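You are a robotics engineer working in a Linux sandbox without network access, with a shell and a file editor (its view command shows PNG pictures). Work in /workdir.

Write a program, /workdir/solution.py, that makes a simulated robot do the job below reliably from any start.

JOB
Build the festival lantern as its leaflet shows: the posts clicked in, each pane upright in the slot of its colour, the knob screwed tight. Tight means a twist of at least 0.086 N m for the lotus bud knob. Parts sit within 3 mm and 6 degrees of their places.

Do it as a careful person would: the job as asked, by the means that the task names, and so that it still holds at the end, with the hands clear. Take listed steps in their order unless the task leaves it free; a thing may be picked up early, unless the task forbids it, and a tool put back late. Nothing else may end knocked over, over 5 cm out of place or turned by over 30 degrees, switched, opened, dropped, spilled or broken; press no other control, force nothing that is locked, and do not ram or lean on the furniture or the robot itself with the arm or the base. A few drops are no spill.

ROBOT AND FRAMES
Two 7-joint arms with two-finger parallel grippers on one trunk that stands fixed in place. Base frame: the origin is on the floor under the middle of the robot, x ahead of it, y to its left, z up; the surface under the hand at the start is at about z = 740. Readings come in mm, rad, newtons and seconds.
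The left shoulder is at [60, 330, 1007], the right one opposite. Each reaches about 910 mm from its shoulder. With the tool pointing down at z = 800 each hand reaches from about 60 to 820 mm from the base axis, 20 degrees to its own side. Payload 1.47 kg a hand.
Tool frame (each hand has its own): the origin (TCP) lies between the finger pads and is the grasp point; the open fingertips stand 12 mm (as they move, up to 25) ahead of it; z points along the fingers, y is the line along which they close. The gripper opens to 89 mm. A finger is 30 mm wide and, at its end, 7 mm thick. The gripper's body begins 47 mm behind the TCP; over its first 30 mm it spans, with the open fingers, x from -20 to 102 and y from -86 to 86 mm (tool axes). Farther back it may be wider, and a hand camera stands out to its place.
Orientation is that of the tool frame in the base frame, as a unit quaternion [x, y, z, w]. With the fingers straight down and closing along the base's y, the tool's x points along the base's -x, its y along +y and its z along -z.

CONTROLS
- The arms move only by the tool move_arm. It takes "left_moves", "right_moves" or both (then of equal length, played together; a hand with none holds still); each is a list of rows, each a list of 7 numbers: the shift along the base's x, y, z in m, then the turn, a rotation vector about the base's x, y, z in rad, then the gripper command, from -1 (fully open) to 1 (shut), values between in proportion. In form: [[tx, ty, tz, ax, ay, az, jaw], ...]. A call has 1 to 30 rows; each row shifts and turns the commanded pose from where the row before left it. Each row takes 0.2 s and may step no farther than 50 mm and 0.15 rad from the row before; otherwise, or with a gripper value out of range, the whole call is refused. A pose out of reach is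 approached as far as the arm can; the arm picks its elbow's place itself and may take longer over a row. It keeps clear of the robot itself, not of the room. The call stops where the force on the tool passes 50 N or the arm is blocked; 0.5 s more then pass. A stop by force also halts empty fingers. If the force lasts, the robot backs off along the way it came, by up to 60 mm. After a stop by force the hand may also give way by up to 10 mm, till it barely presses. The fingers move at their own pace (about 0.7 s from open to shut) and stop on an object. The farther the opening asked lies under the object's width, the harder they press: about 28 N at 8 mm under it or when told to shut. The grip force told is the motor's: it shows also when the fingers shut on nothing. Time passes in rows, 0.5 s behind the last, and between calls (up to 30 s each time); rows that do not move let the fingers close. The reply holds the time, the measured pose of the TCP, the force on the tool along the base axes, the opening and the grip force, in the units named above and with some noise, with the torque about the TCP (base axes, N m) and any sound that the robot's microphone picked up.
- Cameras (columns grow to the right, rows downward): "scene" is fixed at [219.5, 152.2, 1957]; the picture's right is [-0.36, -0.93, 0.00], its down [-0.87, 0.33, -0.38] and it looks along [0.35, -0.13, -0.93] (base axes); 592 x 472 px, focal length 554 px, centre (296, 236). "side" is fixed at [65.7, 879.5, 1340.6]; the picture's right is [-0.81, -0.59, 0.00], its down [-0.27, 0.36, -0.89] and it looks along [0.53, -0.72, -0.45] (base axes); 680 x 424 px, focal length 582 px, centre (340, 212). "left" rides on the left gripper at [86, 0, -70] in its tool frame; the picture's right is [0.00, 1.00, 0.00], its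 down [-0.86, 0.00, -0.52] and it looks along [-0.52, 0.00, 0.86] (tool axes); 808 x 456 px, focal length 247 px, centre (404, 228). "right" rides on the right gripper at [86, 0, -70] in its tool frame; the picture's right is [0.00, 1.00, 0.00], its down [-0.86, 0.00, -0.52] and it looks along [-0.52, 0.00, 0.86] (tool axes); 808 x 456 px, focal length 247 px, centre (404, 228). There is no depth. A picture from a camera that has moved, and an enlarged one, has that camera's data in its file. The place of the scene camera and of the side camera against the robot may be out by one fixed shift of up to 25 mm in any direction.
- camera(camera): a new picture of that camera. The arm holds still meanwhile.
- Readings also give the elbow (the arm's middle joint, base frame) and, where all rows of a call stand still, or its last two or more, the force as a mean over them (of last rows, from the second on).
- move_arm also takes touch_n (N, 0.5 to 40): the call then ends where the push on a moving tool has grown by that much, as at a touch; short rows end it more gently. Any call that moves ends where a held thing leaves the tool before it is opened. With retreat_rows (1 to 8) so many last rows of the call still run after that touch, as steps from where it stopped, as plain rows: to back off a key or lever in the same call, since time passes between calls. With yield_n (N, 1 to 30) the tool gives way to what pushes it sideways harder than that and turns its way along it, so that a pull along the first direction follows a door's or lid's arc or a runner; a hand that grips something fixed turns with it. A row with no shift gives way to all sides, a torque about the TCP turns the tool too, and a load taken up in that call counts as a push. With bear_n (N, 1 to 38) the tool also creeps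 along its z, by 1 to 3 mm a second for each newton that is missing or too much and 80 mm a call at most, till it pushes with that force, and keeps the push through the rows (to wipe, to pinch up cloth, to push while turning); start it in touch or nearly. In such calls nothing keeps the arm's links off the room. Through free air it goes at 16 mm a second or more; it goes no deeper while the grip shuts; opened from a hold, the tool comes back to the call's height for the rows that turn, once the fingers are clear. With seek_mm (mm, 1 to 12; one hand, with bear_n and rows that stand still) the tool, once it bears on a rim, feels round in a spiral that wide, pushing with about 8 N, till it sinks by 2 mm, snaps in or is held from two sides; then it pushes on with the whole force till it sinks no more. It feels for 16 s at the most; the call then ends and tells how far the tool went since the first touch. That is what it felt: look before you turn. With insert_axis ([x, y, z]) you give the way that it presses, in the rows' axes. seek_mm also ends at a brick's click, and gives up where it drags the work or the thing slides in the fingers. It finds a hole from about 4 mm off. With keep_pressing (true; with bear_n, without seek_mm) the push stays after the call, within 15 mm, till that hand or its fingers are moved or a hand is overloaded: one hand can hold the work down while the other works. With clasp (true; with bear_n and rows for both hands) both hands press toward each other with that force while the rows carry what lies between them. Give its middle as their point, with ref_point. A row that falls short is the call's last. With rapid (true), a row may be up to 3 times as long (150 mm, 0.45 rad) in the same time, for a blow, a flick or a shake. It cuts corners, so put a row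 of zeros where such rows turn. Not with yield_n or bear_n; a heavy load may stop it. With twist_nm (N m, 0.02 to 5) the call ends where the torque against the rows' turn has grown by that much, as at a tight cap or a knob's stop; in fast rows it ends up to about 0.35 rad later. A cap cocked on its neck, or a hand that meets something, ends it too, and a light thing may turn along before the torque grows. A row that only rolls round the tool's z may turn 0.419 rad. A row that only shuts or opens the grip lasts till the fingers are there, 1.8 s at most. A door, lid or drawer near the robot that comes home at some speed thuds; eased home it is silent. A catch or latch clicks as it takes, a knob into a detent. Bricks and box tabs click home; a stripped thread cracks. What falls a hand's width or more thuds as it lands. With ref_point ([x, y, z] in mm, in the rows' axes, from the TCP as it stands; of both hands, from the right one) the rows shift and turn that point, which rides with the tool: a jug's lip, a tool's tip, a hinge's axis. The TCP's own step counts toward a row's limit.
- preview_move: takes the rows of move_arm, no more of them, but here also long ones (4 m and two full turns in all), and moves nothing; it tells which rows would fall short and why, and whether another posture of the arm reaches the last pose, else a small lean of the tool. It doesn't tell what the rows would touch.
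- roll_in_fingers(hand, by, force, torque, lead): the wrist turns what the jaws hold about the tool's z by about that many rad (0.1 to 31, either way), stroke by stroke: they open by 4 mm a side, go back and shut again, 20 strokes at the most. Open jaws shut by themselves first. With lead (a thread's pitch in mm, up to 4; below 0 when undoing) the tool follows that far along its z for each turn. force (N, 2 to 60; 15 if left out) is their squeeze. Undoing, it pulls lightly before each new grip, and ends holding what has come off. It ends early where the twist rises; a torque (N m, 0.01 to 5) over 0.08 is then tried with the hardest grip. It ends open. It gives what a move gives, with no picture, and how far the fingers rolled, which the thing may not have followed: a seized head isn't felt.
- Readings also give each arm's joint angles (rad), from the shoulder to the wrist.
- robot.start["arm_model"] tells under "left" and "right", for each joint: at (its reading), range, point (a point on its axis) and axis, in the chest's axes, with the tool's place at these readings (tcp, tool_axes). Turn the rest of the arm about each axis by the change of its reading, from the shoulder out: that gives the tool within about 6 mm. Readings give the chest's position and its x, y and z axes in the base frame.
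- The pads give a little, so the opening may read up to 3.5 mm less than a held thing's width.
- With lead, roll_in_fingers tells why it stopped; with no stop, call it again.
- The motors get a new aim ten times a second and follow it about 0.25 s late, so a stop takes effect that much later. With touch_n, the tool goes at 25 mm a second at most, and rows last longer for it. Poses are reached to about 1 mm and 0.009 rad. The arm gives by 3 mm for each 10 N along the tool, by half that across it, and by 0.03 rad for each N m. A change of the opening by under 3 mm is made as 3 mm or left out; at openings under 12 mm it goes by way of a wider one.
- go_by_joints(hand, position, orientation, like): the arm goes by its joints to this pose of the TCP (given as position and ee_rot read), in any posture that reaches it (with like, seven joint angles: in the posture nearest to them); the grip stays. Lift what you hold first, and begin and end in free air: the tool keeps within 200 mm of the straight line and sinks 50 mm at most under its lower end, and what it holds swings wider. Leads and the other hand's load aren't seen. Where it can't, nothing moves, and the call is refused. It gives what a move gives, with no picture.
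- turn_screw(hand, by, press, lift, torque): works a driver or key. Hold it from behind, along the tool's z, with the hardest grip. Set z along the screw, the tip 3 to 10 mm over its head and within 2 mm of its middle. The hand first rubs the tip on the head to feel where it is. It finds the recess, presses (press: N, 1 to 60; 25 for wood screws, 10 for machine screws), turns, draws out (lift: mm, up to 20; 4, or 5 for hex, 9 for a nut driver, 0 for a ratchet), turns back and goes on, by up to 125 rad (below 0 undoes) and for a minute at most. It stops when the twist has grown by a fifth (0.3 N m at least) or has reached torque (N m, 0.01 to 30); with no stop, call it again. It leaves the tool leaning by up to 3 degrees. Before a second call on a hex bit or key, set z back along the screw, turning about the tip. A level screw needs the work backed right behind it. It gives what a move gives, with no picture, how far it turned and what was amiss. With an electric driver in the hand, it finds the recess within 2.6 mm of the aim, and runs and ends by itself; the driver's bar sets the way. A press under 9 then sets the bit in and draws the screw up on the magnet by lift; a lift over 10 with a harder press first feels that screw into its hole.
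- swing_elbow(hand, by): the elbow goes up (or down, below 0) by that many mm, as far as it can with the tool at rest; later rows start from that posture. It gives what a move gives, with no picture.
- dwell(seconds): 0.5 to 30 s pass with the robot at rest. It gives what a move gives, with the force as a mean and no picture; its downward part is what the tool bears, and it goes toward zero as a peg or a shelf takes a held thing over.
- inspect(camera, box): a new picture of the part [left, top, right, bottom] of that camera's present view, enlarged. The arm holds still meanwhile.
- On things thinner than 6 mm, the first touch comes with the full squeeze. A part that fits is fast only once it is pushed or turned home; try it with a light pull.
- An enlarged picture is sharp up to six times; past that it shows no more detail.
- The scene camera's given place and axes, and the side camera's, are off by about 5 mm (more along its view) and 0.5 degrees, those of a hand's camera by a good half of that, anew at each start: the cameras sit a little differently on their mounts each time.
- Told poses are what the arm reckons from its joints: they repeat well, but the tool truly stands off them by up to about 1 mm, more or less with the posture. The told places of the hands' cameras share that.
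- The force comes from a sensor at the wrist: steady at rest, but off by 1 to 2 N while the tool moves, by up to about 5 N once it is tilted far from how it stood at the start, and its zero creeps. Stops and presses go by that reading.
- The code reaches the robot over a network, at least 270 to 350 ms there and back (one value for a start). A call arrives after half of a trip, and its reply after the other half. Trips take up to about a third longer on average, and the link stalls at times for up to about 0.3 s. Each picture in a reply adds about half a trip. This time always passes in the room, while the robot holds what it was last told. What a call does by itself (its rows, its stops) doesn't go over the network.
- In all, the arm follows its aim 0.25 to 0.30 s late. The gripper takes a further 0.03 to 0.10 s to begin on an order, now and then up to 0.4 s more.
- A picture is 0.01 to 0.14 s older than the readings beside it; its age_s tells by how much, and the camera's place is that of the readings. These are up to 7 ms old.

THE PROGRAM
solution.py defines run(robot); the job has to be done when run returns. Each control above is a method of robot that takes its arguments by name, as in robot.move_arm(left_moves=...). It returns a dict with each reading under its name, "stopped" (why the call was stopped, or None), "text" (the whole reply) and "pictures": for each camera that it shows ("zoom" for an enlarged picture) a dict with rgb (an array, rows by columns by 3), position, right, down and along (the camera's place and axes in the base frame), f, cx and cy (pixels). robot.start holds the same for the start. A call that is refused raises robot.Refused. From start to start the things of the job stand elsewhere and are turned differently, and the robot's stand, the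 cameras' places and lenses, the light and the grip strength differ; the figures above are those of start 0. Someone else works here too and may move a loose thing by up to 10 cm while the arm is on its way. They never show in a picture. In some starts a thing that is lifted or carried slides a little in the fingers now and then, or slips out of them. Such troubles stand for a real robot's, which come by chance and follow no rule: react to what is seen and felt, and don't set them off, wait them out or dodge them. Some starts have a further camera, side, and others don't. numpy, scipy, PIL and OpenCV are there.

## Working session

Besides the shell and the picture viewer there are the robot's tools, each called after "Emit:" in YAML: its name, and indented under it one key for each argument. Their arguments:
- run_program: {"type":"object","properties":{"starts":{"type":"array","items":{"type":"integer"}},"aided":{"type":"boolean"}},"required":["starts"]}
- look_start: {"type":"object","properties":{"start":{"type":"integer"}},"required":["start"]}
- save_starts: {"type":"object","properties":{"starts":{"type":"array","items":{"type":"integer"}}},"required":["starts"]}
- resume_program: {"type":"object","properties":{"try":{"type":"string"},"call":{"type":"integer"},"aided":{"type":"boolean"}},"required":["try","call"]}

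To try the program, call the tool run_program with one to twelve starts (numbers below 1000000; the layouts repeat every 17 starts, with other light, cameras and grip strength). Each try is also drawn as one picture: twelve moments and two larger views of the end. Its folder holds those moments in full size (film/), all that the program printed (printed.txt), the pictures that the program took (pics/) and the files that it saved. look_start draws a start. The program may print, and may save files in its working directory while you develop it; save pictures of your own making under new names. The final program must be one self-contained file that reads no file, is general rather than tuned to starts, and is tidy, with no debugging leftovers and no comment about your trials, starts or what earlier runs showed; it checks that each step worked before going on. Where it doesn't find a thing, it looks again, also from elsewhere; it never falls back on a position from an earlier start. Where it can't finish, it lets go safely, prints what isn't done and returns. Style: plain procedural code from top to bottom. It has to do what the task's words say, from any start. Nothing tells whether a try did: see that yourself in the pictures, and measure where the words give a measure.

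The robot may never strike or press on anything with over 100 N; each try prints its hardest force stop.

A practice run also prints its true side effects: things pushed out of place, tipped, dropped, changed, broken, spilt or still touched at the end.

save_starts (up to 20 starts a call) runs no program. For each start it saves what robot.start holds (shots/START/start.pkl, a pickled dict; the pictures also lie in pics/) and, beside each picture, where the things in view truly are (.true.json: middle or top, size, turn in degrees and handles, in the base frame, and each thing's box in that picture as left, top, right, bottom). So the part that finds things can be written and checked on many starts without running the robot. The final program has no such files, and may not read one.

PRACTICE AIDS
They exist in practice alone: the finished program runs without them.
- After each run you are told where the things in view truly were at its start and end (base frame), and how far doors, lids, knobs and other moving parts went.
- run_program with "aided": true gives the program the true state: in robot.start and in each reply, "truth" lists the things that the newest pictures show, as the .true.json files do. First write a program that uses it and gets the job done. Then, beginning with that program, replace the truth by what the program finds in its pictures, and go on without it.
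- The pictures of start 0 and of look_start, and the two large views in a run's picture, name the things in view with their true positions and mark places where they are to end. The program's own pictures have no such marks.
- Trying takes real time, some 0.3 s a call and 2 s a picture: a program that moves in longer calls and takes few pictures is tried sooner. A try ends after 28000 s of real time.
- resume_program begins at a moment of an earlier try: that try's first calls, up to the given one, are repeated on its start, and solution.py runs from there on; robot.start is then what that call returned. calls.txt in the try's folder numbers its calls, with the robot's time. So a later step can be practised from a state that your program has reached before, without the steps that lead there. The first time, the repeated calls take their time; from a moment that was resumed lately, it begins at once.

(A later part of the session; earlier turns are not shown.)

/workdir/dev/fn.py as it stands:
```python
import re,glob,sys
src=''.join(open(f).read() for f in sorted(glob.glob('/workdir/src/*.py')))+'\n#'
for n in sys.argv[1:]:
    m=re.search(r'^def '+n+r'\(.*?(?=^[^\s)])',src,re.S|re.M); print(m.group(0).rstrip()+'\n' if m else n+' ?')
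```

Emit:
run_program:
  starts: [75,76,77,78,79,80,81,82,83,84,85,86]

```text
start 75: the program ran to its end; ended at 2297 s after 866 calls; force stops 0; side effects: none; picture: runs/047_start75/film.png
truly, at the start (base frame, mm): lantern base middle [611.0, 42.0, 756.0], turned -78.0 degrees; lantern lamp middle [805.0, 9.0, 790.0], turned -93.0 degrees; shadow drum middle [922.0, -166.0, 768.0], turned -81.0 degrees; carp pane middle [642.0, -180.0, 805.0], turned -78.0 degrees; star pane middle [745.0, -159.0, 805.0], turned -78.0 degrees; lotus pane middle [574.0, -195.0, 805.0], turned -78.0 degrees; moon pane middle [677.0, -173.0, 805.0], turned -78.0 degrees; hare pane middle [608.0, -188.0, 805.0], turned -78.0 degrees; drum pane middle [711.0, -166.0, 805.0], turned -78.0 degrees; top frame middle [716.0, 426.0, 772.0], turned 89.0 degrees; lantern roof middle [676.0, -401.0, 762.0], turned 16.0 degrees; lantern post middle [674.0, 246.0, 813.0], turned -86.0 degrees; lantern post middle [714.0, 249.0, 813.0], turned -86.0 degrees; lantern post middle [754.0, 252.0, 813.0], turned -86.0 degrees; lantern post middle [677.0, 206.0, 813.0], turned -86.0 degrees; lantern post middle [717.0, 209.0, 813.0], turned -86.0 degrees
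truly, at the end (base frame, mm): lantern base middle [611.0, 42.0, 756.0], turned -78.0 degrees; lantern lamp middle [611.0, 42.0, 808.0], turned -62.0 degrees; shadow drum middle [611.0, 42.0, 822.0], turned -61.0 degrees; carp pane middle [642.0, -180.0, 805.0], turned -78.0 degrees; star pane middle [745.0, -159.0, 805.0], turned -78.0 degrees; lotus pane middle [574.0, -195.0, 805.0], turned -78.0 degrees; moon pane middle [677.0, -173.0, 805.0], turned -78.0 degrees; hare pane middle [608.0, -188.0, 805.0], turned -78.0 degrees; drum pane middle [711.0, -166.0, 805.0], turned -78.0 degrees; top frame middle [716.0, 426.0, 772.0], turned 89.0 degrees; lantern roof middle [676.0, -401.0, 762.0], turned 16.0 degrees; lantern post middle [495.0, 554.0, 746.0], turned -104.0 degrees; lantern post middle [714.0, 249.0, 813.0], turned -86.0 degrees; lantern post middle [754.0, 252.0, 813.0], turned -86.0 degrees; lantern post middle [677.0, 206.0, 813.0], turned -86.0 degrees; lantern post middle [717.0, 209.0, 813.0], turned -86.0 degrees
Not done: the posts, and what follows.

start 76: the program ran to its end; ended at 1912 s after 994 calls; force stops 0; side effects: none; picture: runs/047_start76/film.png
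truly, at the start (base frame, mm): lantern base middle [520.0, -6.0, 756.0], turned 91.0 degrees; lantern lamp middle [564.0, 185.0, 790.0], turned 84.0 degrees; shadow drum middle [835.0, -47.0, 768.0], turned -59.0 degrees; carp pane middle [633.0, -184.0, 805.0], turned -86.0 degrees; star pane middle [738.0, -177.0, 805.0], turned -86.0 degrees; lotus pane middle [563.0, -188.0, 805.0], turned -86.0 degrees; moon pane middle [668.0, -182.0, 805.0], turned -86.0 degrees; hare pane middle [598.0, -186.0, 805.0], turned -86.0 degrees; drum pane middle [703.0, -179.0, 805.0], turned -86.0 degrees; top frame middle [712.0, 349.0, 772.0], turned -86.0 degrees; lantern roof middle [754.0, -395.0, 762.0], turned 27.0 degrees; lantern post middle [704.0, 194.0, 813.0], turned -115.0 degrees; lantern post middle [740.0, 177.0, 813.0], turned -115.0 degrees; lantern post middle [776.0, 159.0, 813.0], turned -115.0 degrees; lantern post middle [687.0, 158.0, 813.0], turned -115.0 degrees; lantern post middle [723.0, 141.0, 813.0], turned -115.0 degrees
truly, at the end (base frame, mm): lantern base middle [519.0, -6.0, 756.0], turned 91.0 degrees; lantern lamp middle [519.0, -6.0, 808.0], turned 77.0 degrees; shadow drum middle [519.0, -6.0, 822.0], turned -39.0 degrees; carp pane middle [589.0, -5.0, 817.0], turned -89.0 degrees; star pane middle [554.0, 53.0, 817.0], turned 150.0 degrees; lotus pane middle [485.0, 54.0, 817.0], turned -150.0 degrees; moon pane middle [450.0, -7.0, 817.0], turned -89.0 degrees; hare pane middle [485.0, -66.0, 817.0], turned 150.0 degrees; drum pane middle [555.0, -66.0, 817.0], turned -149.0 degrees; top frame middle [520.0, -7.0, 914.0], turned -149.0 degrees; lantern roof middle [520.0, -7.0, 914.0], turned 90.0 degrees; lantern post middle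 [520.0, -86.0, 826.0], turned -150.0 degrees; lantern post middle [451.0, -47.0, 826.0], turned -149.0 degrees; lantern post middle [450.0, 33.0, 826.0], turned -135.0 degrees; lantern post middle [589.0, -45.0, 826.0], turned -179.0 degrees; lantern post middle [588.0, 35.0, 826.0], turned -173.0 degrees
The lantern is built.

start 77: the program ran to its end; ended at 1695 s after 842 calls; force stops 0; side effects: none; picture: runs/047_start77/film.png
truly, at the start (base frame, mm): lantern base middle [604.0, -55.0, 756.0], turned -8.0 degrees; lantern lamp middle [844.0, 42.0, 790.0], turned -91.0 degrees; shadow drum middle [770.0, 174.0, 768.0], turned -73.0 degrees; carp pane middle [651.0, -272.0, 805.0], turned -74.0 degrees; star pane middle [752.0, -243.0, 805.0], turned -74.0 degrees; lotus pane middle [583.0, -292.0, 805.0], turned -74.0 degrees; moon pane middle [684.0, -263.0, 805.0], turned -74.0 degrees; hare pane middle [617.0, -282.0, 805.0], turned -74.0 degrees; drum pane middle [718.0, -253.0, 805.0], turned -74.0 degrees; top frame middle [611.0, 343.0, 772.0], turned -132.0 degrees; lantern roof middle [756.0, -492.0, 762.0], turned -1.0 degrees; lantern post middle [607.0, 157.0, 813.0], turned -88.0 degrees; lantern post middle [647.0, 159.0, 813.0], turned -88.0 degrees; lantern post middle [687.0, 160.0, 813.0], turned -88.0 degrees; lantern post middle [609.0, 117.0, 813.0], turned -88.0 degrees; lantern post middle [649.0, 119.0, 813.0], turned -88.0 degrees
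truly, at the end (base frame, mm): lantern base middle [491.0, -44.0, 756.0], turned -11.0 degrees; lantern lamp middle [492.0, -45.0, 808.0], turned -109.0 degrees; shadow drum middle [492.0, -45.0, 822.0], turned -97.0 degrees; carp pane middle [479.0, -113.0, 817.0], turned -11.0 degrees; star pane middle [544.0, -90.0, 817.0], turned 49.0 degrees; lotus pane middle [556.0, -21.0, 817.0], turned 110.0 degrees; moon pane middle [503.0, 24.0, 817.0], turned -11.0 degrees; hare pane middle [439.0, 2.0, 817.0], turned 49.0 degrees; drum pane middle [426.0, -68.0, 817.0], turned 110.0 degrees; top frame middle [491.0, -44.0, 914.0], turned 170.0 degrees; lantern roof middle [490.0, -45.0, 914.0], turned 50.0 degrees; lantern post middle [518.0, -120.0, 826.0], turned -92.0 degrees; lantern post middle [439.0, -105.0, 826.0], turned -103.0 degrees; lantern post middle [413.0, -30.0, 826.0], turned -89.0 degrees; lantern post middle [570.0, -59.0, 826.0], turned -100.0 degrees; lantern post middle [544.0, 16.0, 826.0], turned -105.0 degrees
The lantern is built.

start 78: the program ran to its end; ended at 1714 s after 877 calls; force stops 0; side effects: none; picture: runs/047_start78/film.png
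truly, at the start (base frame, mm): lantern base middle [665.0, -5.0, 756.0], turned 177.0 degrees; lantern lamp middle [866.0, -84.0, 790.0], turned -45.0 degrees; shadow drum middle [836.0, 60.0, 768.0], turned 105.0 degrees; carp pane middle [636.0, -167.0, 805.0], turned -96.0 degrees; star pane middle [740.0, -178.0, 805.0], turned -96.0 degrees; lotus pane middle [567.0, -159.0, 805.0], turned -96.0 degrees; moon pane middle [671.0, -170.0, 805.0], turned -96.0 degrees; hare pane middle [601.0, -163.0, 805.0], turned -96.0 degrees; drum pane middle [706.0, -174.0, 805.0], turned -96.0 degrees; top frame middle [672.0, 392.0, 772.0], turned 22.0 degrees; lantern roof middle [585.0, -373.0, 762.0], turned -47.0 degrees; lantern post middle [550.0, 204.0, 813.0], turned -95.0 degrees; lantern post middle [590.0, 200.0, 813.0], turned -95.0 degrees; lantern post middle [629.0, 197.0, 813.0], turned -95.0 degrees; lantern post middle [546.0, 164.0, 813.0], turned -95.0 degrees; lantern post middle [586.0, 161.0, 813.0], turned -95.0 degrees
truly, at the end (base frame, mm): lantern base middle [477.0, 2.0, 756.0], turned -179.0 degrees; lantern lamp middle [477.0, 3.0, 808.0], turned -5.0 degrees; shadow drum middle [477.0, 3.0, 822.0], turned 114.0 degrees; carp pane middle [476.0, 72.0, 817.0], turned -180.0 degrees; star pane middle [417.0, 37.0, 817.0], turned -119.0 degrees; lotus pane middle [417.0, -34.0, 817.0], turned -59.0 degrees; moon pane middle [478.0, -67.0, 817.0], turned -180.0 degrees; hare pane middle [537.0, -31.0, 817.0], turned -120.0 degrees; drum pane middle [536.0, 38.0, 817.0], turned -59.0 degrees; top frame middle [477.0, 2.0, 914.0], turned 1.0 degrees; lantern roof middle [476.0, 1.0, 914.0], turned 1.0 degrees; lantern post middle [518.0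, -67.0, 826.0], turned -90.0 degrees; lantern post middle [438.0, -67.0, 826.0], turned -100.0 degrees; lantern post middle [397.0, 1.0, 826.0], turned -78.0 degrees; lantern post middle [557.0, 3.0, 826.0], turned -105.0 degrees; lantern post middle [516.0, 72.0, 826.0], turned -105.0 degrees
The lantern is built.

start 79: the program ran to its end; ended at 1841 s after 931 calls; force stops 0; side effects: none; picture: runs/047_start79/film.png
truly, at the start (base frame, mm): lantern base middle [662.0, -20.0, 756.0], turned -8.0 degrees; lantern lamp middle [911.0, -120.0, 790.0], turned 43.0 degrees; shadow drum middle [856.0, 19.0, 768.0], turned 179.0 degrees; carp pane middle [670.0, -231.0, 805.0], turned -92.0 degrees; star pane middle [775.0, -233.0, 805.0], turned -92.0 degrees; lotus pane middle [600.0, -229.0, 805.0], turned -92.0 degrees; moon pane middle [705.0, -231.0, 805.0], turned -92.0 degrees; hare pane middle [635.0, -230.0, 805.0], turned -92.0 degrees; drum pane middle [740.0, -232.0, 805.0], turned -92.0 degrees; top frame middle [587.0, 479.0, 772.0], turned 135.0 degrees; lantern roof middle [863.0, -407.0, 762.0], turned 165.0 degrees; lantern post middle [657.0, 244.0, 813.0], turned -98.0 degrees; lantern post middle [696.0, 239.0, 813.0], turned -98.0 degrees; lantern post middle [736.0, 233.0, 813.0], turned -98.0 degrees; lantern post middle [652.0, 204.0, 813.0], turned -98.0 degrees; lantern post middle [691.0, 199.0, 813.0], turned -98.0 degrees
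truly, at the end (base frame, mm): lantern base middle [521.0, -2.0, 756.0], turned -11.0 degrees; lantern lamp middle [521.0, -2.0, 808.0], turned 30.0 degrees; shadow drum middle [521.0, -2.0, 822.0], turned 128.0 degrees; carp pane middle [508.0, -70.0, 817.0], turned 169.0 degrees; star pane middle [573.0, -47.0, 817.0], turned -131.0 degrees; lotus pane middle [586.0, 21.0, 817.0], turned -70.0 degrees; moon pane middle [535.0, 66.0, 817.0], turned 169.0 degrees; hare pane middle [469.0, 44.0, 817.0], turned -132.0 degrees; drum pane middle [455.0, -24.0, 817.0], turned -71.0 degrees; top frame middle [521.0, -2.0, 914.0], turned 110.0 degrees; lantern roof middle [522.0, -2.0, 914.0], turned -129.0 degrees; lantern post middle [599.0, -17.0, 826.0], turned -76.0 degrees; lantern post middle [573.0, 59.0, 826.0], turned -76.0 degrees; lantern post middle [495.0, 74.0, 826.0], turned -165.0 degrees; lantern post middle [547.0, -77.0, 826.0], turned -127.0 degrees; lantern post middle [468.0, -62.0, 826.0], turned -130.0 degrees
The lantern is built.

start 80: the program ran to its end; ended at 1810 s after 914 calls; force stops 0; side effects: none; picture: runs/047_start80/film.png
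truly, at the start (base frame, mm): lantern base middle [637.0, -18.0, 756.0], turned -85.0 degrees; lantern lamp middle [788.0, 111.0, 790.0], turned -19.0 degrees; shadow drum middle [886.0, -172.0, 768.0], turned -4.0 degrees; carp pane middle [686.0, -206.0, 805.0], turned -102.0 degrees; star pane middle [789.0, -228.0, 805.0], turned -102.0 degrees; lotus pane middle [618.0, -191.0, 805.0], turned -102.0 degrees; moon pane middle [720.0, -213.0, 805.0], turned -102.0 degrees; hare pane middle [652.0, -198.0, 805.0], turned -102.0 degrees; drum pane middle [754.0, -220.0, 805.0], turned -102.0 degrees; top frame middle [677.0, 385.0, 772.0], turned -136.0 degrees; lantern roof middle [590.0, -405.0, 762.0], turned 76.0 degrees; lantern post middle [610.0, 206.0, 813.0], turned -93.0 degrees; lantern post middle [650.0, 204.0, 813.0], turned -93.0 degrees; lantern post middle [690.0, 202.0, 813.0], turned -93.0 degrees; lantern post middle [609.0, 166.0, 813.0], turned -93.0 degrees; lantern post middle [649.0, 164.0, 813.0], turned -93.0 degrees
truly, at the end (base frame, mm): lantern base middle [517.0, -4.0, 756.0], turned -87.0 degrees; lantern lamp middle [517.0, -4.0, 808.0], turned -94.0 degrees; shadow drum middle [517.0, -5.0, 822.0], turned 18.0 degrees; carp pane middle [447.0, -8.0, 817.0], turned -86.0 degrees; star pane middle [486.0, -67.0, 817.0], turned 154.0 degrees; lotus pane middle [555.0, -62.0, 817.0], turned -147.0 degrees; moon pane middle [585.0, 0.0, 817.0], turned -87.0 degrees; hare pane middle [548.0, 58.0, 817.0], turned 153.0 degrees; drum pane middle [478.0, 54.0, 817.0], turned -147.0 degrees; top frame middle [517.0, -4.0, 914.0], turned 154.0 degrees; lantern roof middle [516.0, -5.0, 914.0], turned 94.0 degrees; lantern post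 middle [588.0, -40.0, 826.0], turned -94.0 degrees; lantern post middle [584.0, 40.0, 826.0], turned -79.0 degrees; lantern post middle [512.0, 76.0, 826.0], turned -70.0 degrees; lantern post middle [521.0, -84.0, 826.0], turned -123.0 degrees; lantern post middle [450.0, -48.0, 826.0], turned -121.0 degrees
The lantern is built.

start 81: the program ran to its end; ended at 1654 s after 849 calls; force stops 0; side effects: none; picture: runs/047_start81/film.png
truly, at the start (base frame, mm): lantern base middle [615.0, 32.0, 756.0], turned -98.0 degrees; lantern lamp middle [772.0, 49.0, 790.0], turned 96.0 degrees; shadow drum middle [695.0, 319.0, 768.0], turned 74.0 degrees; carp pane middle [630.0, -192.0, 805.0], turned -91.0 degrees; star pane middle [735.0, -194.0, 805.0], turned -91.0 degrees; lotus pane middle [560.0, -190.0, 805.0], turned -91.0 degrees; moon pane middle [665.0, -193.0, 805.0], turned -91.0 degrees; hare pane middle [595.0, -191.0, 805.0], turned -91.0 degrees; drum pane middle [700.0, -194.0, 805.0], turned -91.0 degrees; top frame middle [630.0, 512.0, 772.0], turned -88.0 degrees; lantern roof middle [759.0, -370.0, 762.0], turned 160.0 degrees; lantern post middle [527.0, 233.0, 813.0], turned -89.0 degrees; lantern post middle [567.0, 234.0, 813.0], turned -89.0 degrees; lantern post middle [607.0, 234.0, 813.0], turned -89.0 degrees; lantern post middle [527.0, 193.0, 813.0], turned -89.0 degrees; lantern post middle [567.0, 194.0, 813.0], turned -89.0 degrees
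truly, at the end (base frame, mm): lantern base middle [455.0, -32.0, 756.0], turned -98.0 degrees; lantern lamp middle [455.0, -32.0, 808.0], turned 90.0 degrees; shadow drum middle [454.0, -33.0, 822.0], turned 38.0 degrees; carp pane middle [386.0, -22.0, 817.0], turned -98.0 degrees; star pane middle [412.0, -88.0, 817.0], turned 142.0 degrees; lotus pane middle [481.0, -97.0, 817.0], turned -159.0 degrees; moon pane middle [524.0, -43.0, 817.0], turned -98.0 degrees; hare pane middle [498.0, 22.0, 817.0], turned 141.0 degrees; drum pane middle [429.0, 32.0, 817.0], turned -158.0 degrees; top frame middle [455.0, -32.0, 914.0], turned -158.0 degrees; lantern roof middle [454.0, -33.0, 914.0], turned -158.0 degrees; lantern post middle [443.0, -112.0, 826.0], turned -136.0 degrees; lantern post middle [529.0, -3.0, 826.0], turned -76.0 degrees; lantern post middle [466.0, 47.0, 826.0], turned -76.0 degrees; lantern post middle [518.0, -82.0, 826.0], turned -87.0 degrees; lantern post middle [380.0, -62.0, 826.0], turned -126.0 degrees
The lantern is built.

start 82: the program ran to its end; ended at 840 s after 389 calls; force stops 0; side effects: none; picture: runs/047_start82/film.png
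truly, at the start (base frame, mm): lantern base middle [671.0, 50.0, 756.0], turned -95.0 degrees; lantern lamp middle [500.0, 223.0, 790.0], turned -8.0 degrees; shadow drum middle [458.0, 93.0, 768.0], turned -29.0 degrees; carp pane middle [708.0, -158.0, 805.0], turned -102.0 degrees; star pane middle [810.0, -180.0, 805.0], turned -102.0 degrees; lotus pane middle [639.0, -144.0, 805.0], turned -102.0 degrees; moon pane middle [742.0, -166.0, 805.0], turned -102.0 degrees; hare pane middle [673.0, -151.0, 805.0], turned -102.0 degrees; drum pane middle [776.0, -173.0, 805.0], turned -102.0 degrees; top frame middle [651.0, 404.0, 772.0], turned 143.0 degrees; lantern roof middle [643.0, -374.0, 762.0], turned 9.0 degrees; lantern post middle [563.0, 243.0, 813.0], turned -86.0 degrees; lantern post middle [603.0, 246.0, 813.0], turned -86.0 degrees; lantern post middle [643.0, 248.0, 813.0], turned -86.0 degrees; lantern post middle [565.0, 203.0, 813.0], turned -86.0 degrees; lantern post middle [605.0, 206.0, 813.0], turned -86.0 degrees
truly, at the end (base frame, mm): lantern base middle [513.0, -3.0, 756.0], turned -96.0 degrees; lantern lamp middle [513.0, -3.0, 808.0], turned -62.0 degrees; shadow drum middle [512.0, -3.0, 822.0], turned 0.0 degrees; carp pane middle [708.0, -158.0, 805.0], turned -102.0 degrees; star pane middle [810.0, -180.0, 805.0], turned -102.0 degrees; lotus pane middle [644.0, -145.0, 805.0], turned -102.0 degrees; moon pane middle [742.0, -165.0, 805.0], turned -102.0 degrees; hare pane middle [673.0, -151.0, 805.0], turned -102.0 degrees; drum pane middle [776.0, -173.0, 805.0], turned -102.0 degrees; top frame middle [651.0, 404.0, 772.0], turned 143.0 degrees; lantern roof middle [643.0, -374.0, 762.0], turned 9.0 degrees; lantern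 post middle [578.0, -50.0, 826.0], turned -89.0 degrees; lantern post middle [586.0, 30.0, 826.0], turned -85.0 degrees; lantern post middle [521.0, 77.0, 826.0], turned -65.0 degrees; lantern post middle [506.0, -83.0, 826.0], turned -115.0 degrees; lantern post middle [441.0, -36.0, 826.0], turned -115.0 degrees
Not done: the posts, and what follows.

start 83: the program ran to its end; ended at 2025 s after 1031 calls; force stops 0; side effects: none; picture: runs/047_start83/film.png
truly, at the start (base frame, mm): lantern base middle [663.0, -8.0, 756.0], turned -101.0 degrees; lantern lamp middle [845.0, 60.0, 790.0], turned -122.0 degrees; shadow drum middle [464.0, 8.0, 768.0], turned -7.0 degrees; carp pane middle [637.0, -213.0, 805.0], turned -91.0 degrees; star pane middle [742.0, -215.0, 805.0], turned -91.0 degrees; lotus pane middle [567.0, -212.0, 805.0], turned -91.0 degrees; moon pane middle [672.0, -214.0, 805.0], turned -91.0 degrees; hare pane middle [602.0, -212.0, 805.0], turned -91.0 degrees; drum pane middle [707.0, -215.0, 805.0], turned -91.0 degrees; top frame middle [617.0, 380.0, 772.0], turned -172.0 degrees; lantern roof middle [588.0, -405.0, 762.0], turned 44.0 degrees; lantern post middle [613.0, 229.0, 813.0], turned -104.0 degrees; lantern post middle [651.0, 219.0, 813.0], turned -104.0 degrees; lantern post middle [690.0, 209.0, 813.0], turned -104.0 degrees; lantern post middle [603.0, 190.0, 813.0], turned -104.0 degrees; lantern post middle [641.0, 180.0, 813.0], turned -104.0 degrees
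truly, at the end (base frame, mm): lantern base middle [515.0, -6.0, 756.0], turned -102.0 degrees; lantern lamp middle [516.0, -6.0, 808.0], turned -172.0 degrees; shadow drum middle [515.0, -6.0, 822.0], turned -24.0 degrees; carp pane middle [448.0, 9.0, 817.0], turned -102.0 degrees; star pane middle [562.0, 46.0, 817.0], turned 138.0 degrees; lotus pane middle [538.0, -71.0, 817.0], turned -162.0 degrees; moon pane middle [583.0, -20.0, 817.0], turned -102.0 degrees; hare pane middle [470.0, -58.0, 817.0], turned 138.0 degrees; drum pane middle [494.0, 60.0, 817.0], turned -162.0 degrees; top frame middle [515.0, -6.0, 914.0], turned 139.0 degrees; lantern roof middle [515.0, -6.0, 914.0], turned 80.0 degrees; lantern post middle [591.0, 20.0, 826.0], turned -124.0 degrees; lantern post middle [532.0, 73.0, 826.0], turned -113.0 degrees; lantern post middle [456.0, 48.0, 826.0], turned -124.0 degrees; lantern post middle [575.0, -59.0, 826.0], turned -88.0 degrees; lantern post middle [499.0, -84.0, 826.0], turned -88.0 degrees
The lantern is built.

start 84: the program ran to its end; ended at 1929 s after 932 calls; force stops 0; side effects: none; picture: runs/047_start84/film.png
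truly, at the start (base frame, mm): lantern base middle [629.0, 53.0, 756.0], turned 104.0 degrees; lantern lamp middle [486.0, -114.0, 790.0], turned 105.0 degrees; shadow drum middle [847.0, 36.0, 768.0], turned 59.0 degrees; carp pane middle [672.0, -140.0, 805.0], turned -90.0 degrees; star pane middle [777.0, -140.0, 805.0], turned -90.0 degrees; lotus pane middle [603.0, -140.0, 805.0], turned -90.0 degrees; moon pane middle [708.0, -140.0, 805.0], turned -90.0 degrees; hare pane middle [638.0, -140.0, 805.0], turned -90.0 degrees; drum pane middle [743.0, -140.0, 805.0], turned -90.0 degrees; top frame middle [704.0, 442.0, 772.0], turned -61.0 degrees; lantern roof middle [587.0, -383.0, 762.0], turned -157.0 degrees; lantern post middle [623.0, 275.0, 813.0], turned -88.0 degrees; lantern post middle [663.0, 276.0, 813.0], turned -88.0 degrees; lantern post middle [703.0, 278.0, 813.0], turned -88.0 degrees; lantern post middle [625.0, 235.0, 813.0], turned -88.0 degrees; lantern post middle [665.0, 236.0, 813.0], turned -88.0 degrees
truly, at the end (base frame, mm): lantern base middle [490.0, 19.0, 756.0], turned 105.0 degrees; lantern lamp middle [489.0, 19.0, 808.0], turned 121.0 degrees; shadow drum middle [488.0, 19.0, 822.0], turned 52.0 degrees; carp pane middle [557.0, 38.0, 817.0], turned -75.0 degrees; star pane middle [508.0, 86.0, 817.0], turned 165.0 degrees; lotus pane middle [442.0, 69.0, 817.0], turned -136.0 degrees; moon pane middle [423.0, 2.0, 817.0], turned -75.0 degrees; hare pane middle [473.0, -48.0, 817.0], turned 165.0 degrees; drum pane middle [538.0, -31.0, 817.0], turned -136.0 degrees; top frame middle [490.0, 19.0, 914.0], turned -134.0 degrees; lantern roof middle [490.0, 20.0, 914.0], turned -133.0 degrees; lantern post middle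 [567.0, -2.0, 826.0], turned -80.0 degrees; lantern post middle [547.0, 75.0, 826.0], turned -86.0 degrees; lantern post middle [469.0, 96.0, 826.0], turned 154.0 degrees; lantern post middle [510.0, -58.0, 826.0], turned -123.0 degrees; lantern post middle [433.0, -37.0, 826.0], turned -120.0 degrees
The lantern is built.

start 85: the program ran to its end; ended at 957 s after 535 calls; force stops 0; side effects: none; picture: runs/047_start85/film.png
truly, at the start (base frame, mm): lantern base middle [665.0, -49.0, 756.0], turned -99.0 degrees; lantern lamp middle [495.0, -113.0, 790.0], turned -7.0 degrees; shadow drum middle [849.0, -13.0, 768.0], turned -159.0 degrees; carp pane middle [695.0, -237.0, 805.0], turned -85.0 degrees; star pane middle [800.0, -228.0, 805.0], turned -85.0 degrees; lotus pane middle [626.0, -243.0, 805.0], turned -85.0 degrees; moon pane middle [730.0, -234.0, 805.0], turned -85.0 degrees; hare pane middle [661.0, -240.0, 805.0], turned -85.0 degrees; drum pane middle [765.0, -231.0, 805.0], turned -85.0 degrees; top frame middle [579.0, 365.0, 772.0], turned 167.0 degrees; lantern roof middle [574.0, -524.0, 762.0], turned 31.0 degrees; lantern post middle [598.0, 175.0, 813.0], turned -79.0 degrees; lantern post middle [638.0, 183.0, 813.0], turned -79.0 degrees; lantern post middle [677.0, 191.0, 813.0], turned -79.0 degrees; lantern post middle [606.0, 136.0, 813.0], turned -79.0 degrees; lantern post middle [646.0, 144.0, 813.0], turned -79.0 degrees
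truly, at the end (base frame, mm): lantern base middle [509.0, -17.0, 756.0], turned -101.0 degrees; lantern lamp middle [510.0, -18.0, 808.0], turned -16.0 degrees; shadow drum middle [509.0, -18.0, 822.0], turned -176.0 degrees; carp pane middle [696.0, -236.0, 805.0], turned -85.0 degrees; star pane middle [801.0, -228.0, 805.0], turned -85.0 degrees; lotus pane middle [627.0, -242.0, 805.0], turned -85.0 degrees; moon pane middle [578.0, -30.0, 817.0], turned -101.0 degrees; hare pane middle [555.0, 34.0, 817.0], turned 139.0 degrees; drum pane middle [766.0, -231.0, 805.0], turned -85.0 degrees; top frame middle [579.0, 365.0, 772.0], turned 167.0 degrees; lantern roof middle [574.0, -524.0, 762.0], turned 31.0 degrees; lantern post middle [570.0, -69.0, 826.0], turned -93.0 degrees; lantern post middle [494.0, -96.0, 826.0], turned -103.0 degrees; lantern post middle [434.0, -43.0, 826.0], turned -85.0 degrees; lantern post middle [585.0, 9.0, 826.0], turned -85.0 degrees; lantern post middle [524.0, 62.0, 826.0], turned -85.0 degrees
Not done: the green pane, and what follows.

start 86: the program ran to its end; ended at 1774 s after 878 calls; force stops 0; side effects: none; picture: runs/047_start86/film.png
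truly, at the start (base frame, mm): lantern base middle [612.0, -111.0, 756.0], turned -78.0 degrees; lantern lamp middle [783.0, -28.0, 790.0], turned 53.0 degrees; shadow drum middle [887.0, -209.0, 768.0], turned 171.0 degrees; carp pane middle [664.0, -299.0, 805.0], turned -91.0 degrees; star pane middle [769.0, -300.0, 805.0], turned -91.0 degrees; lotus pane middle [594.0, -298.0, 805.0], turned -91.0 degrees; moon pane middle [699.0, -300.0, 805.0], turned -91.0 degrees; hare pane middle [629.0, -299.0, 805.0], turned -91.0 degrees; drum pane middle [734.0, -300.0, 805.0], turned -91.0 degrees; top frame middle [616.0, 284.0, 772.0], turned -106.0 degrees; lantern roof middle [674.0, -514.0, 762.0], turned 21.0 degrees; lantern post middle [593.0, 101.0, 813.0], turned -95.0 degrees; lantern post middle [633.0, 98.0, 813.0], turned -95.0 degrees; lantern post middle [673.0, 95.0, 813.0], turned -95.0 degrees; lantern post middle [590.0, 62.0, 813.0], turned -95.0 degrees; lantern post middle [629.0, 58.0, 813.0], turned -95.0 degrees
truly, at the end (base frame, mm): lantern base middle [462.0, -66.0, 756.0], turned -80.0 degrees; lantern lamp middle [462.0, -67.0, 808.0], turned 35.0 degrees; shadow drum middle [461.0, -67.0, 822.0], turned 167.0 degrees; carp pane middle [393.0, -79.0, 817.0], turned -79.0 degrees; star pane middle [439.0, -132.0, 817.0], turned 160.0 degrees; lotus pane middle [507.0, -119.0, 817.0], turned -140.0 degrees; moon pane middle [530.0, -54.0, 817.0], turned -79.0 degrees; hare pane middle [485.0, -1.0, 817.0], turned 160.0 degrees; drum pane middle [417.0, -13.0, 817.0], turned -140.0 degrees; top frame middle [462.0, -66.0, 914.0], turned -139.0 degrees; lantern roof middle [461.0, -66.0, 914.0], turned 102.0 degrees; lantern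 post middle [537.0, -93.0, 826.0], turned -91.0 degrees; lantern post middle [523.0, -14.0, 826.0], turned -97.0 degrees; lantern post middle [447.0, 13.0, 826.0], turned -79.0 degrees; lantern post middle [476.0, -145.0, 826.0], turned -102.0 degrees; lantern post middle [401.0, -118.0, 826.0], turned -130.0 degrees
The lantern is built.
```

```bash
cd /workdir; ls runs/047_start82; head -5 runs/047_start82/calls.txt | cut -c1-250; tail -62 runs/047_start82/calls.txt | cut -c1-150
```

```text
calls.txt
film
film.png
pics
printed.txt
solution.py
1 4.4 s go_by_joints
2 8.5 s go_by_joints
3 8.9 s camera
4 10.0 s inspect
5 11.6 s inspect
328 668.5 s move_arm
329 669.6 s move_arm
330 670.6 s move_arm
331 671.6 s move_arm
332 672.7 s move_arm
333 674.9 s move_arm
334 675.9 s move_arm
335 676.9 s move_arm
336 678.0 s move_arm
337 679.2 s move_arm
338 680.4 s move_arm
339 680.8 s inspect
340 681.2 s inspect
341 683.3 s camera
342 684.2 s inspect
343 688.2 s move_arm
344 691.6 s move_arm
345 691.9 s inspect
346 693.4 s move_arm
347 696.6 s move_arm
348 697.7 s move_arm
349 698.9 s move_arm
350 700.8 s move_arm
351 705.0 s move_arm
352 710.9 s move_arm
353 712.1 s move_arm
354 712.4 s camera
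355 712.9 s inspect
356 713.4 s inspect
357 720.1 s move_arm
358 720.4 s camera
359 720.9 s inspect
360 722.3 s move_arm
361 723.4 s move_arm
362 724.4 s move_arm
363 725.4 s move_arm
364 726.4 s move_arm
365 727.5 s move_arm
366 728.5 s move_arm
367 729.5 s move_arm
368 730.6 s move_arm
369 732.8 s move_arm
370 733.8 s move_arm
371 734.8 s move_arm
372 735.9 s move_arm
373 737.1 s move_arm
374 738.5 s move_arm
375 738.8 s inspect
376 739.3 s inspect
377 739.9 s camera
378 748.8 s camera
379 757.6 s camera
380 766.2 s camera
381 774.9 s camera
382 784.0 s camera
383 793.0 s camera
384 802.0 s camera
385 810.6 s camera
386 819.4 s camera
387 833.4 s move_arm
388 839.0 s move_arm
389 840.1 s move_arm
```

View /workdir/runs/047_start82/film.png

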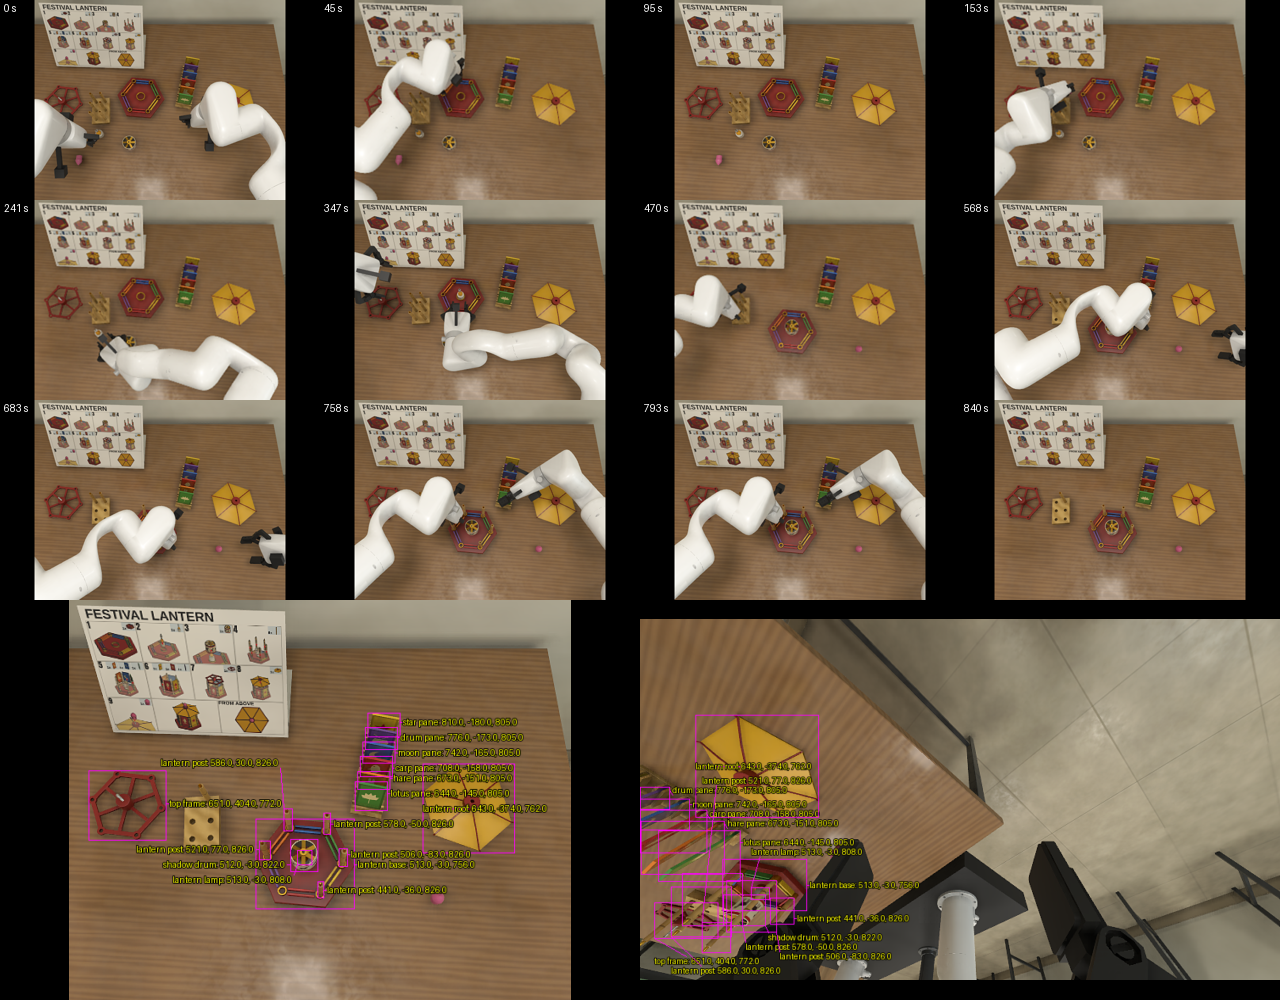

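View /workdir/runs/047_start85/film.png

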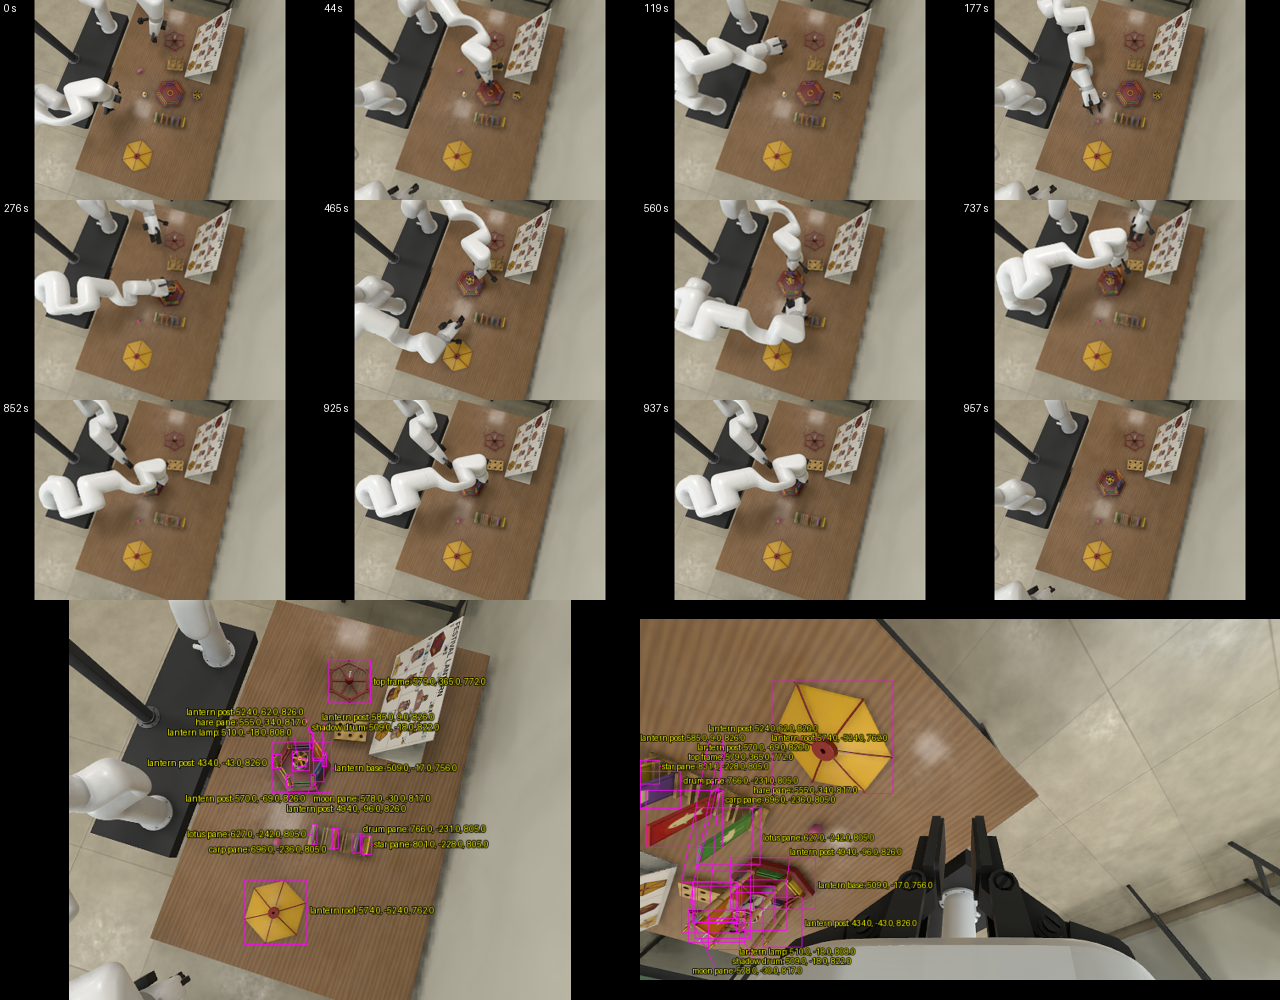

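View /workdir/runs/047_start75/film.png

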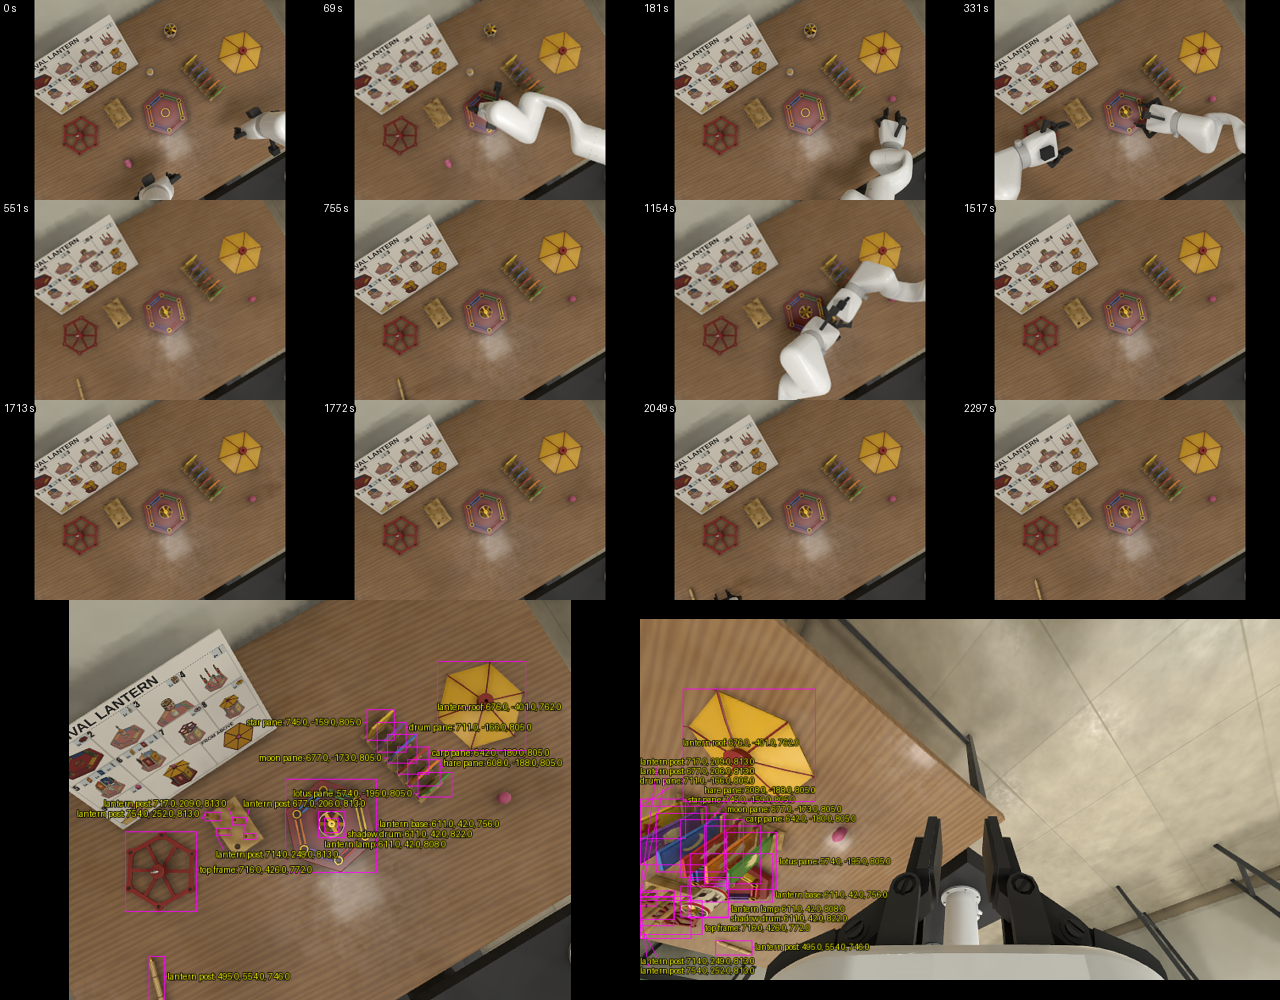

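```bash
cd /workdir && tail -45 runs/047_start85/calls.txt | awk '{printf "%s:%s%s ", $1,$2,substr($4,1,1)}'; echo; awk '{printf "%s:%d%s ", $1,$2,substr($4,1,1)}' runs/047_start75/calls.txt | cut -c1-2600; python3 dev/fn.py plan_move obstacles
```

```text
491:892.1m 492:893.2m 493:895.5m 494:897.8m 495:898.1i 496:899.9m 497:901.0m 498:902.1m 499:904.3m 500:906.7m 501:907.0i 502:908.8m 503:909.9m 504:911.0m 505:913.3m 506:915.5m 507:915.9i 508:917.3m 509:918.8m 510:919.1i 511:919.6i 512:920.5c 513:921.4i 514:922.6c 515:923.5i 516:924.7c 517:925.6i 518:926.8c 519:927.7i 520:928.9c 521:929.8i 522:930.9c 523:931.9i 524:933.1c 525:934.0i 526:935.1c 527:936.0i 528:937.2c 529:938.1i 530:939.2c 531:940.1i 532:947.9m 533:949.2m 534:950.3m 535:956.4m 
1:4g 2:8g 3:8c 4:10i 5:11i 6:13i 7:14i 8:15i 9:17i 10:18i 11:19i 12:22i 13:25i 14:26c 15:27i 16:28i 17:29i 18:30i 19:36m 20:37i 21:42m 22:43m 23:44i 24:49m 25:49i 26:54m 27:55m 28:55i 29:62m 30:69m 31:69i 32:75m 33:76i 34:81m 35:82m 36:82i 37:87m 38:87i 39:95m 40:95c 41:96i 42:98i 43:98i 44:99i 45:101c 46:102i 47:103i 48:110m 49:110i 50:112m 51:115m 52:117m 53:118m 54:123m 55:128m 56:129m 57:130m 58:131i 59:131c 60:132i 61:133i 62:142m 63:144m 64:144i 65:145m 66:149m 67:150m 68:151m 69:152m 70:154m 71:156m 72:164m 73:171m 74:172m 75:177m 76:178m 77:179m 78:180i 79:180c 80:181i 81:190m 82:195m 83:197g 84:204m 85:206m 86:208m 87:208i 88:209m 89:211m 90:214m 91:215m 92:217m 93:221m 94:222m 95:226m 96:227c 97:228i 98:228i 99:230m 100:231c 101:231i 102:233m 103:234m 104:235m 105:236m 106:238m 107:239m 108:240m 109:241m 110:242m 111:244m 112:246m 113:247m 114:247i 115:248i 116:249c 117:249i 118:251i 119:258m 120:266m 121:269g 122:276m 123:277m 124:277i 125:279m 126:282m 127:283m 128:285m 129:287m 130:292m 131:294m 132:298m 133:298c 134:299i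 135:299i 136:303m 137:303c 138:304i 139:306m 140:307m 141:308m 142:309m 143:310m 144:311m 145:313m 146:314m 147:315m 148:316m 149:317m 150:318m 151:319m 152:323m 153:324m 154:325m 155:326i 156:326i 157:327c 158:328i 159:329i 160:331c 161:332i 162:333i 163:343m 164:345g 165:350m 166:351i 167:352m 168:354m 169:357m 170:359m 171:361m 172:371m 173:376m 174:377i 175:377c 176:379m 177:383m 178:384m 179:385m 180:387m 181:388m 182:390m 183:397m 184:399m 185:401g 186:408m 187:413m 188:414i 189:414c 190:416m 191:420m 192:421m 193:422m 194:424m 195:425m 196:426m 197:431m 198:441m 199:443m 200:450m 201:452m 202:452i 203:453c 204:455m 205:458m 206:460m 207:461m 208:463m 209:468m 210:471m 211:478m 212:481m 213:481i 214:482c 215:483m 216:485m 217:488m 218:490m 219:491m 220:493m 221:499m 222:507m 223:512m 224:513m 225:516m 226:518m 227:519m 228:519c 229:520i 230:521i 231:527m 232:529g 233:529i 234:530i 235:534m 236:534i 237:538m 238:539i 239:544m 240:544i 241:550m 242:570m 243:570i 244:572m 245:575m 246:576m 247:577m 248:578m 249:580m 250:581m 251:594m 252:596m 253:603m 254:606m 255:606i 256:607c 257:609m 258:612m 259:614m 260:616m 261:617m 262:622m 263:627m 264:634m 265:637m 266:638m 267:639i 268:639c 269:641m 270:645m 271:646m 272:647m 273:649m 274:655m 275:656g 276:665m 277:667m 278:668m 279:675m 280:678m 281:679i 282:679c 283:682m 284:685m 285:687m 286:688m 287:689m 288:696m 289:697m 290:701m 291:708m 292:709m 293:710m 294:711i 295:711c 296:713m 297:717m 298:718m 299:719m 300:721m 301:722m 302:724m 303:731m 304:732m 305:734m 306:735g 3
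def plan_move(thing, goals):
    """The first hop of the cheapest way to one of the goals: (station, hand, grip, turn, turn).
    The station is None where the thing is best passed to the other hand."""
    here, known = make_station(None, thing["pose"], 0, rise_of(thing), 0), {}
    grips = grips_of(thing["kind"])

    def onward(start, hops):
        """The cost of the best way on from a station in so many hops, with its first hop."""
        best = math.inf, None
        for station in goals if hops == 1 else stations:
            cost, *hop = best_hop(thing, start, station, known, grips)
            if hops > 1 and cost < best[0]:
                cost += 1.5 + onward(station, hops - 1)[0]
            if cost < best[0]:
                best = cost, (station, *hop)
        return best

    best = onward(here, 1)
    if best[0] > 4:
        stations = way_stations(thing)
        best = min(best, onward(here, 2), key=lambda way: way[0])
    if best[0] > 7:
        best = min(best, onward(here, 3), key=lambda way: way[0])
    if best[0] > 7:
        cost, *hop = best_hop(thing, here, here, {}, spare_grips(thing["kind"]))
        best = min(best, (7 + cost, (None, *hop)), key=lambda way: way[0])
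    return best[1]

def obstacles(hand, without=(), parked=False):
    """What a hand must keep off: the things' skins and, unless it will be parked, the other arm."""
    clouds, other = [skin_of(known_things(without))], other_hand(hand)
    if not parked:
        middles, radii = arm_balls(other, np.array([STATE[other + "_joint angles"]]))
        around = unit(grid(*[(-1, -0.3, 0.3, 1)] * 3))
        clouds += [middle + (radius + 15) * around for middle, radius in zip(middles[0], radii)]
        clouds.append(gripper_skin(other))
    return cKDTree(np.vstack(clouds))
```

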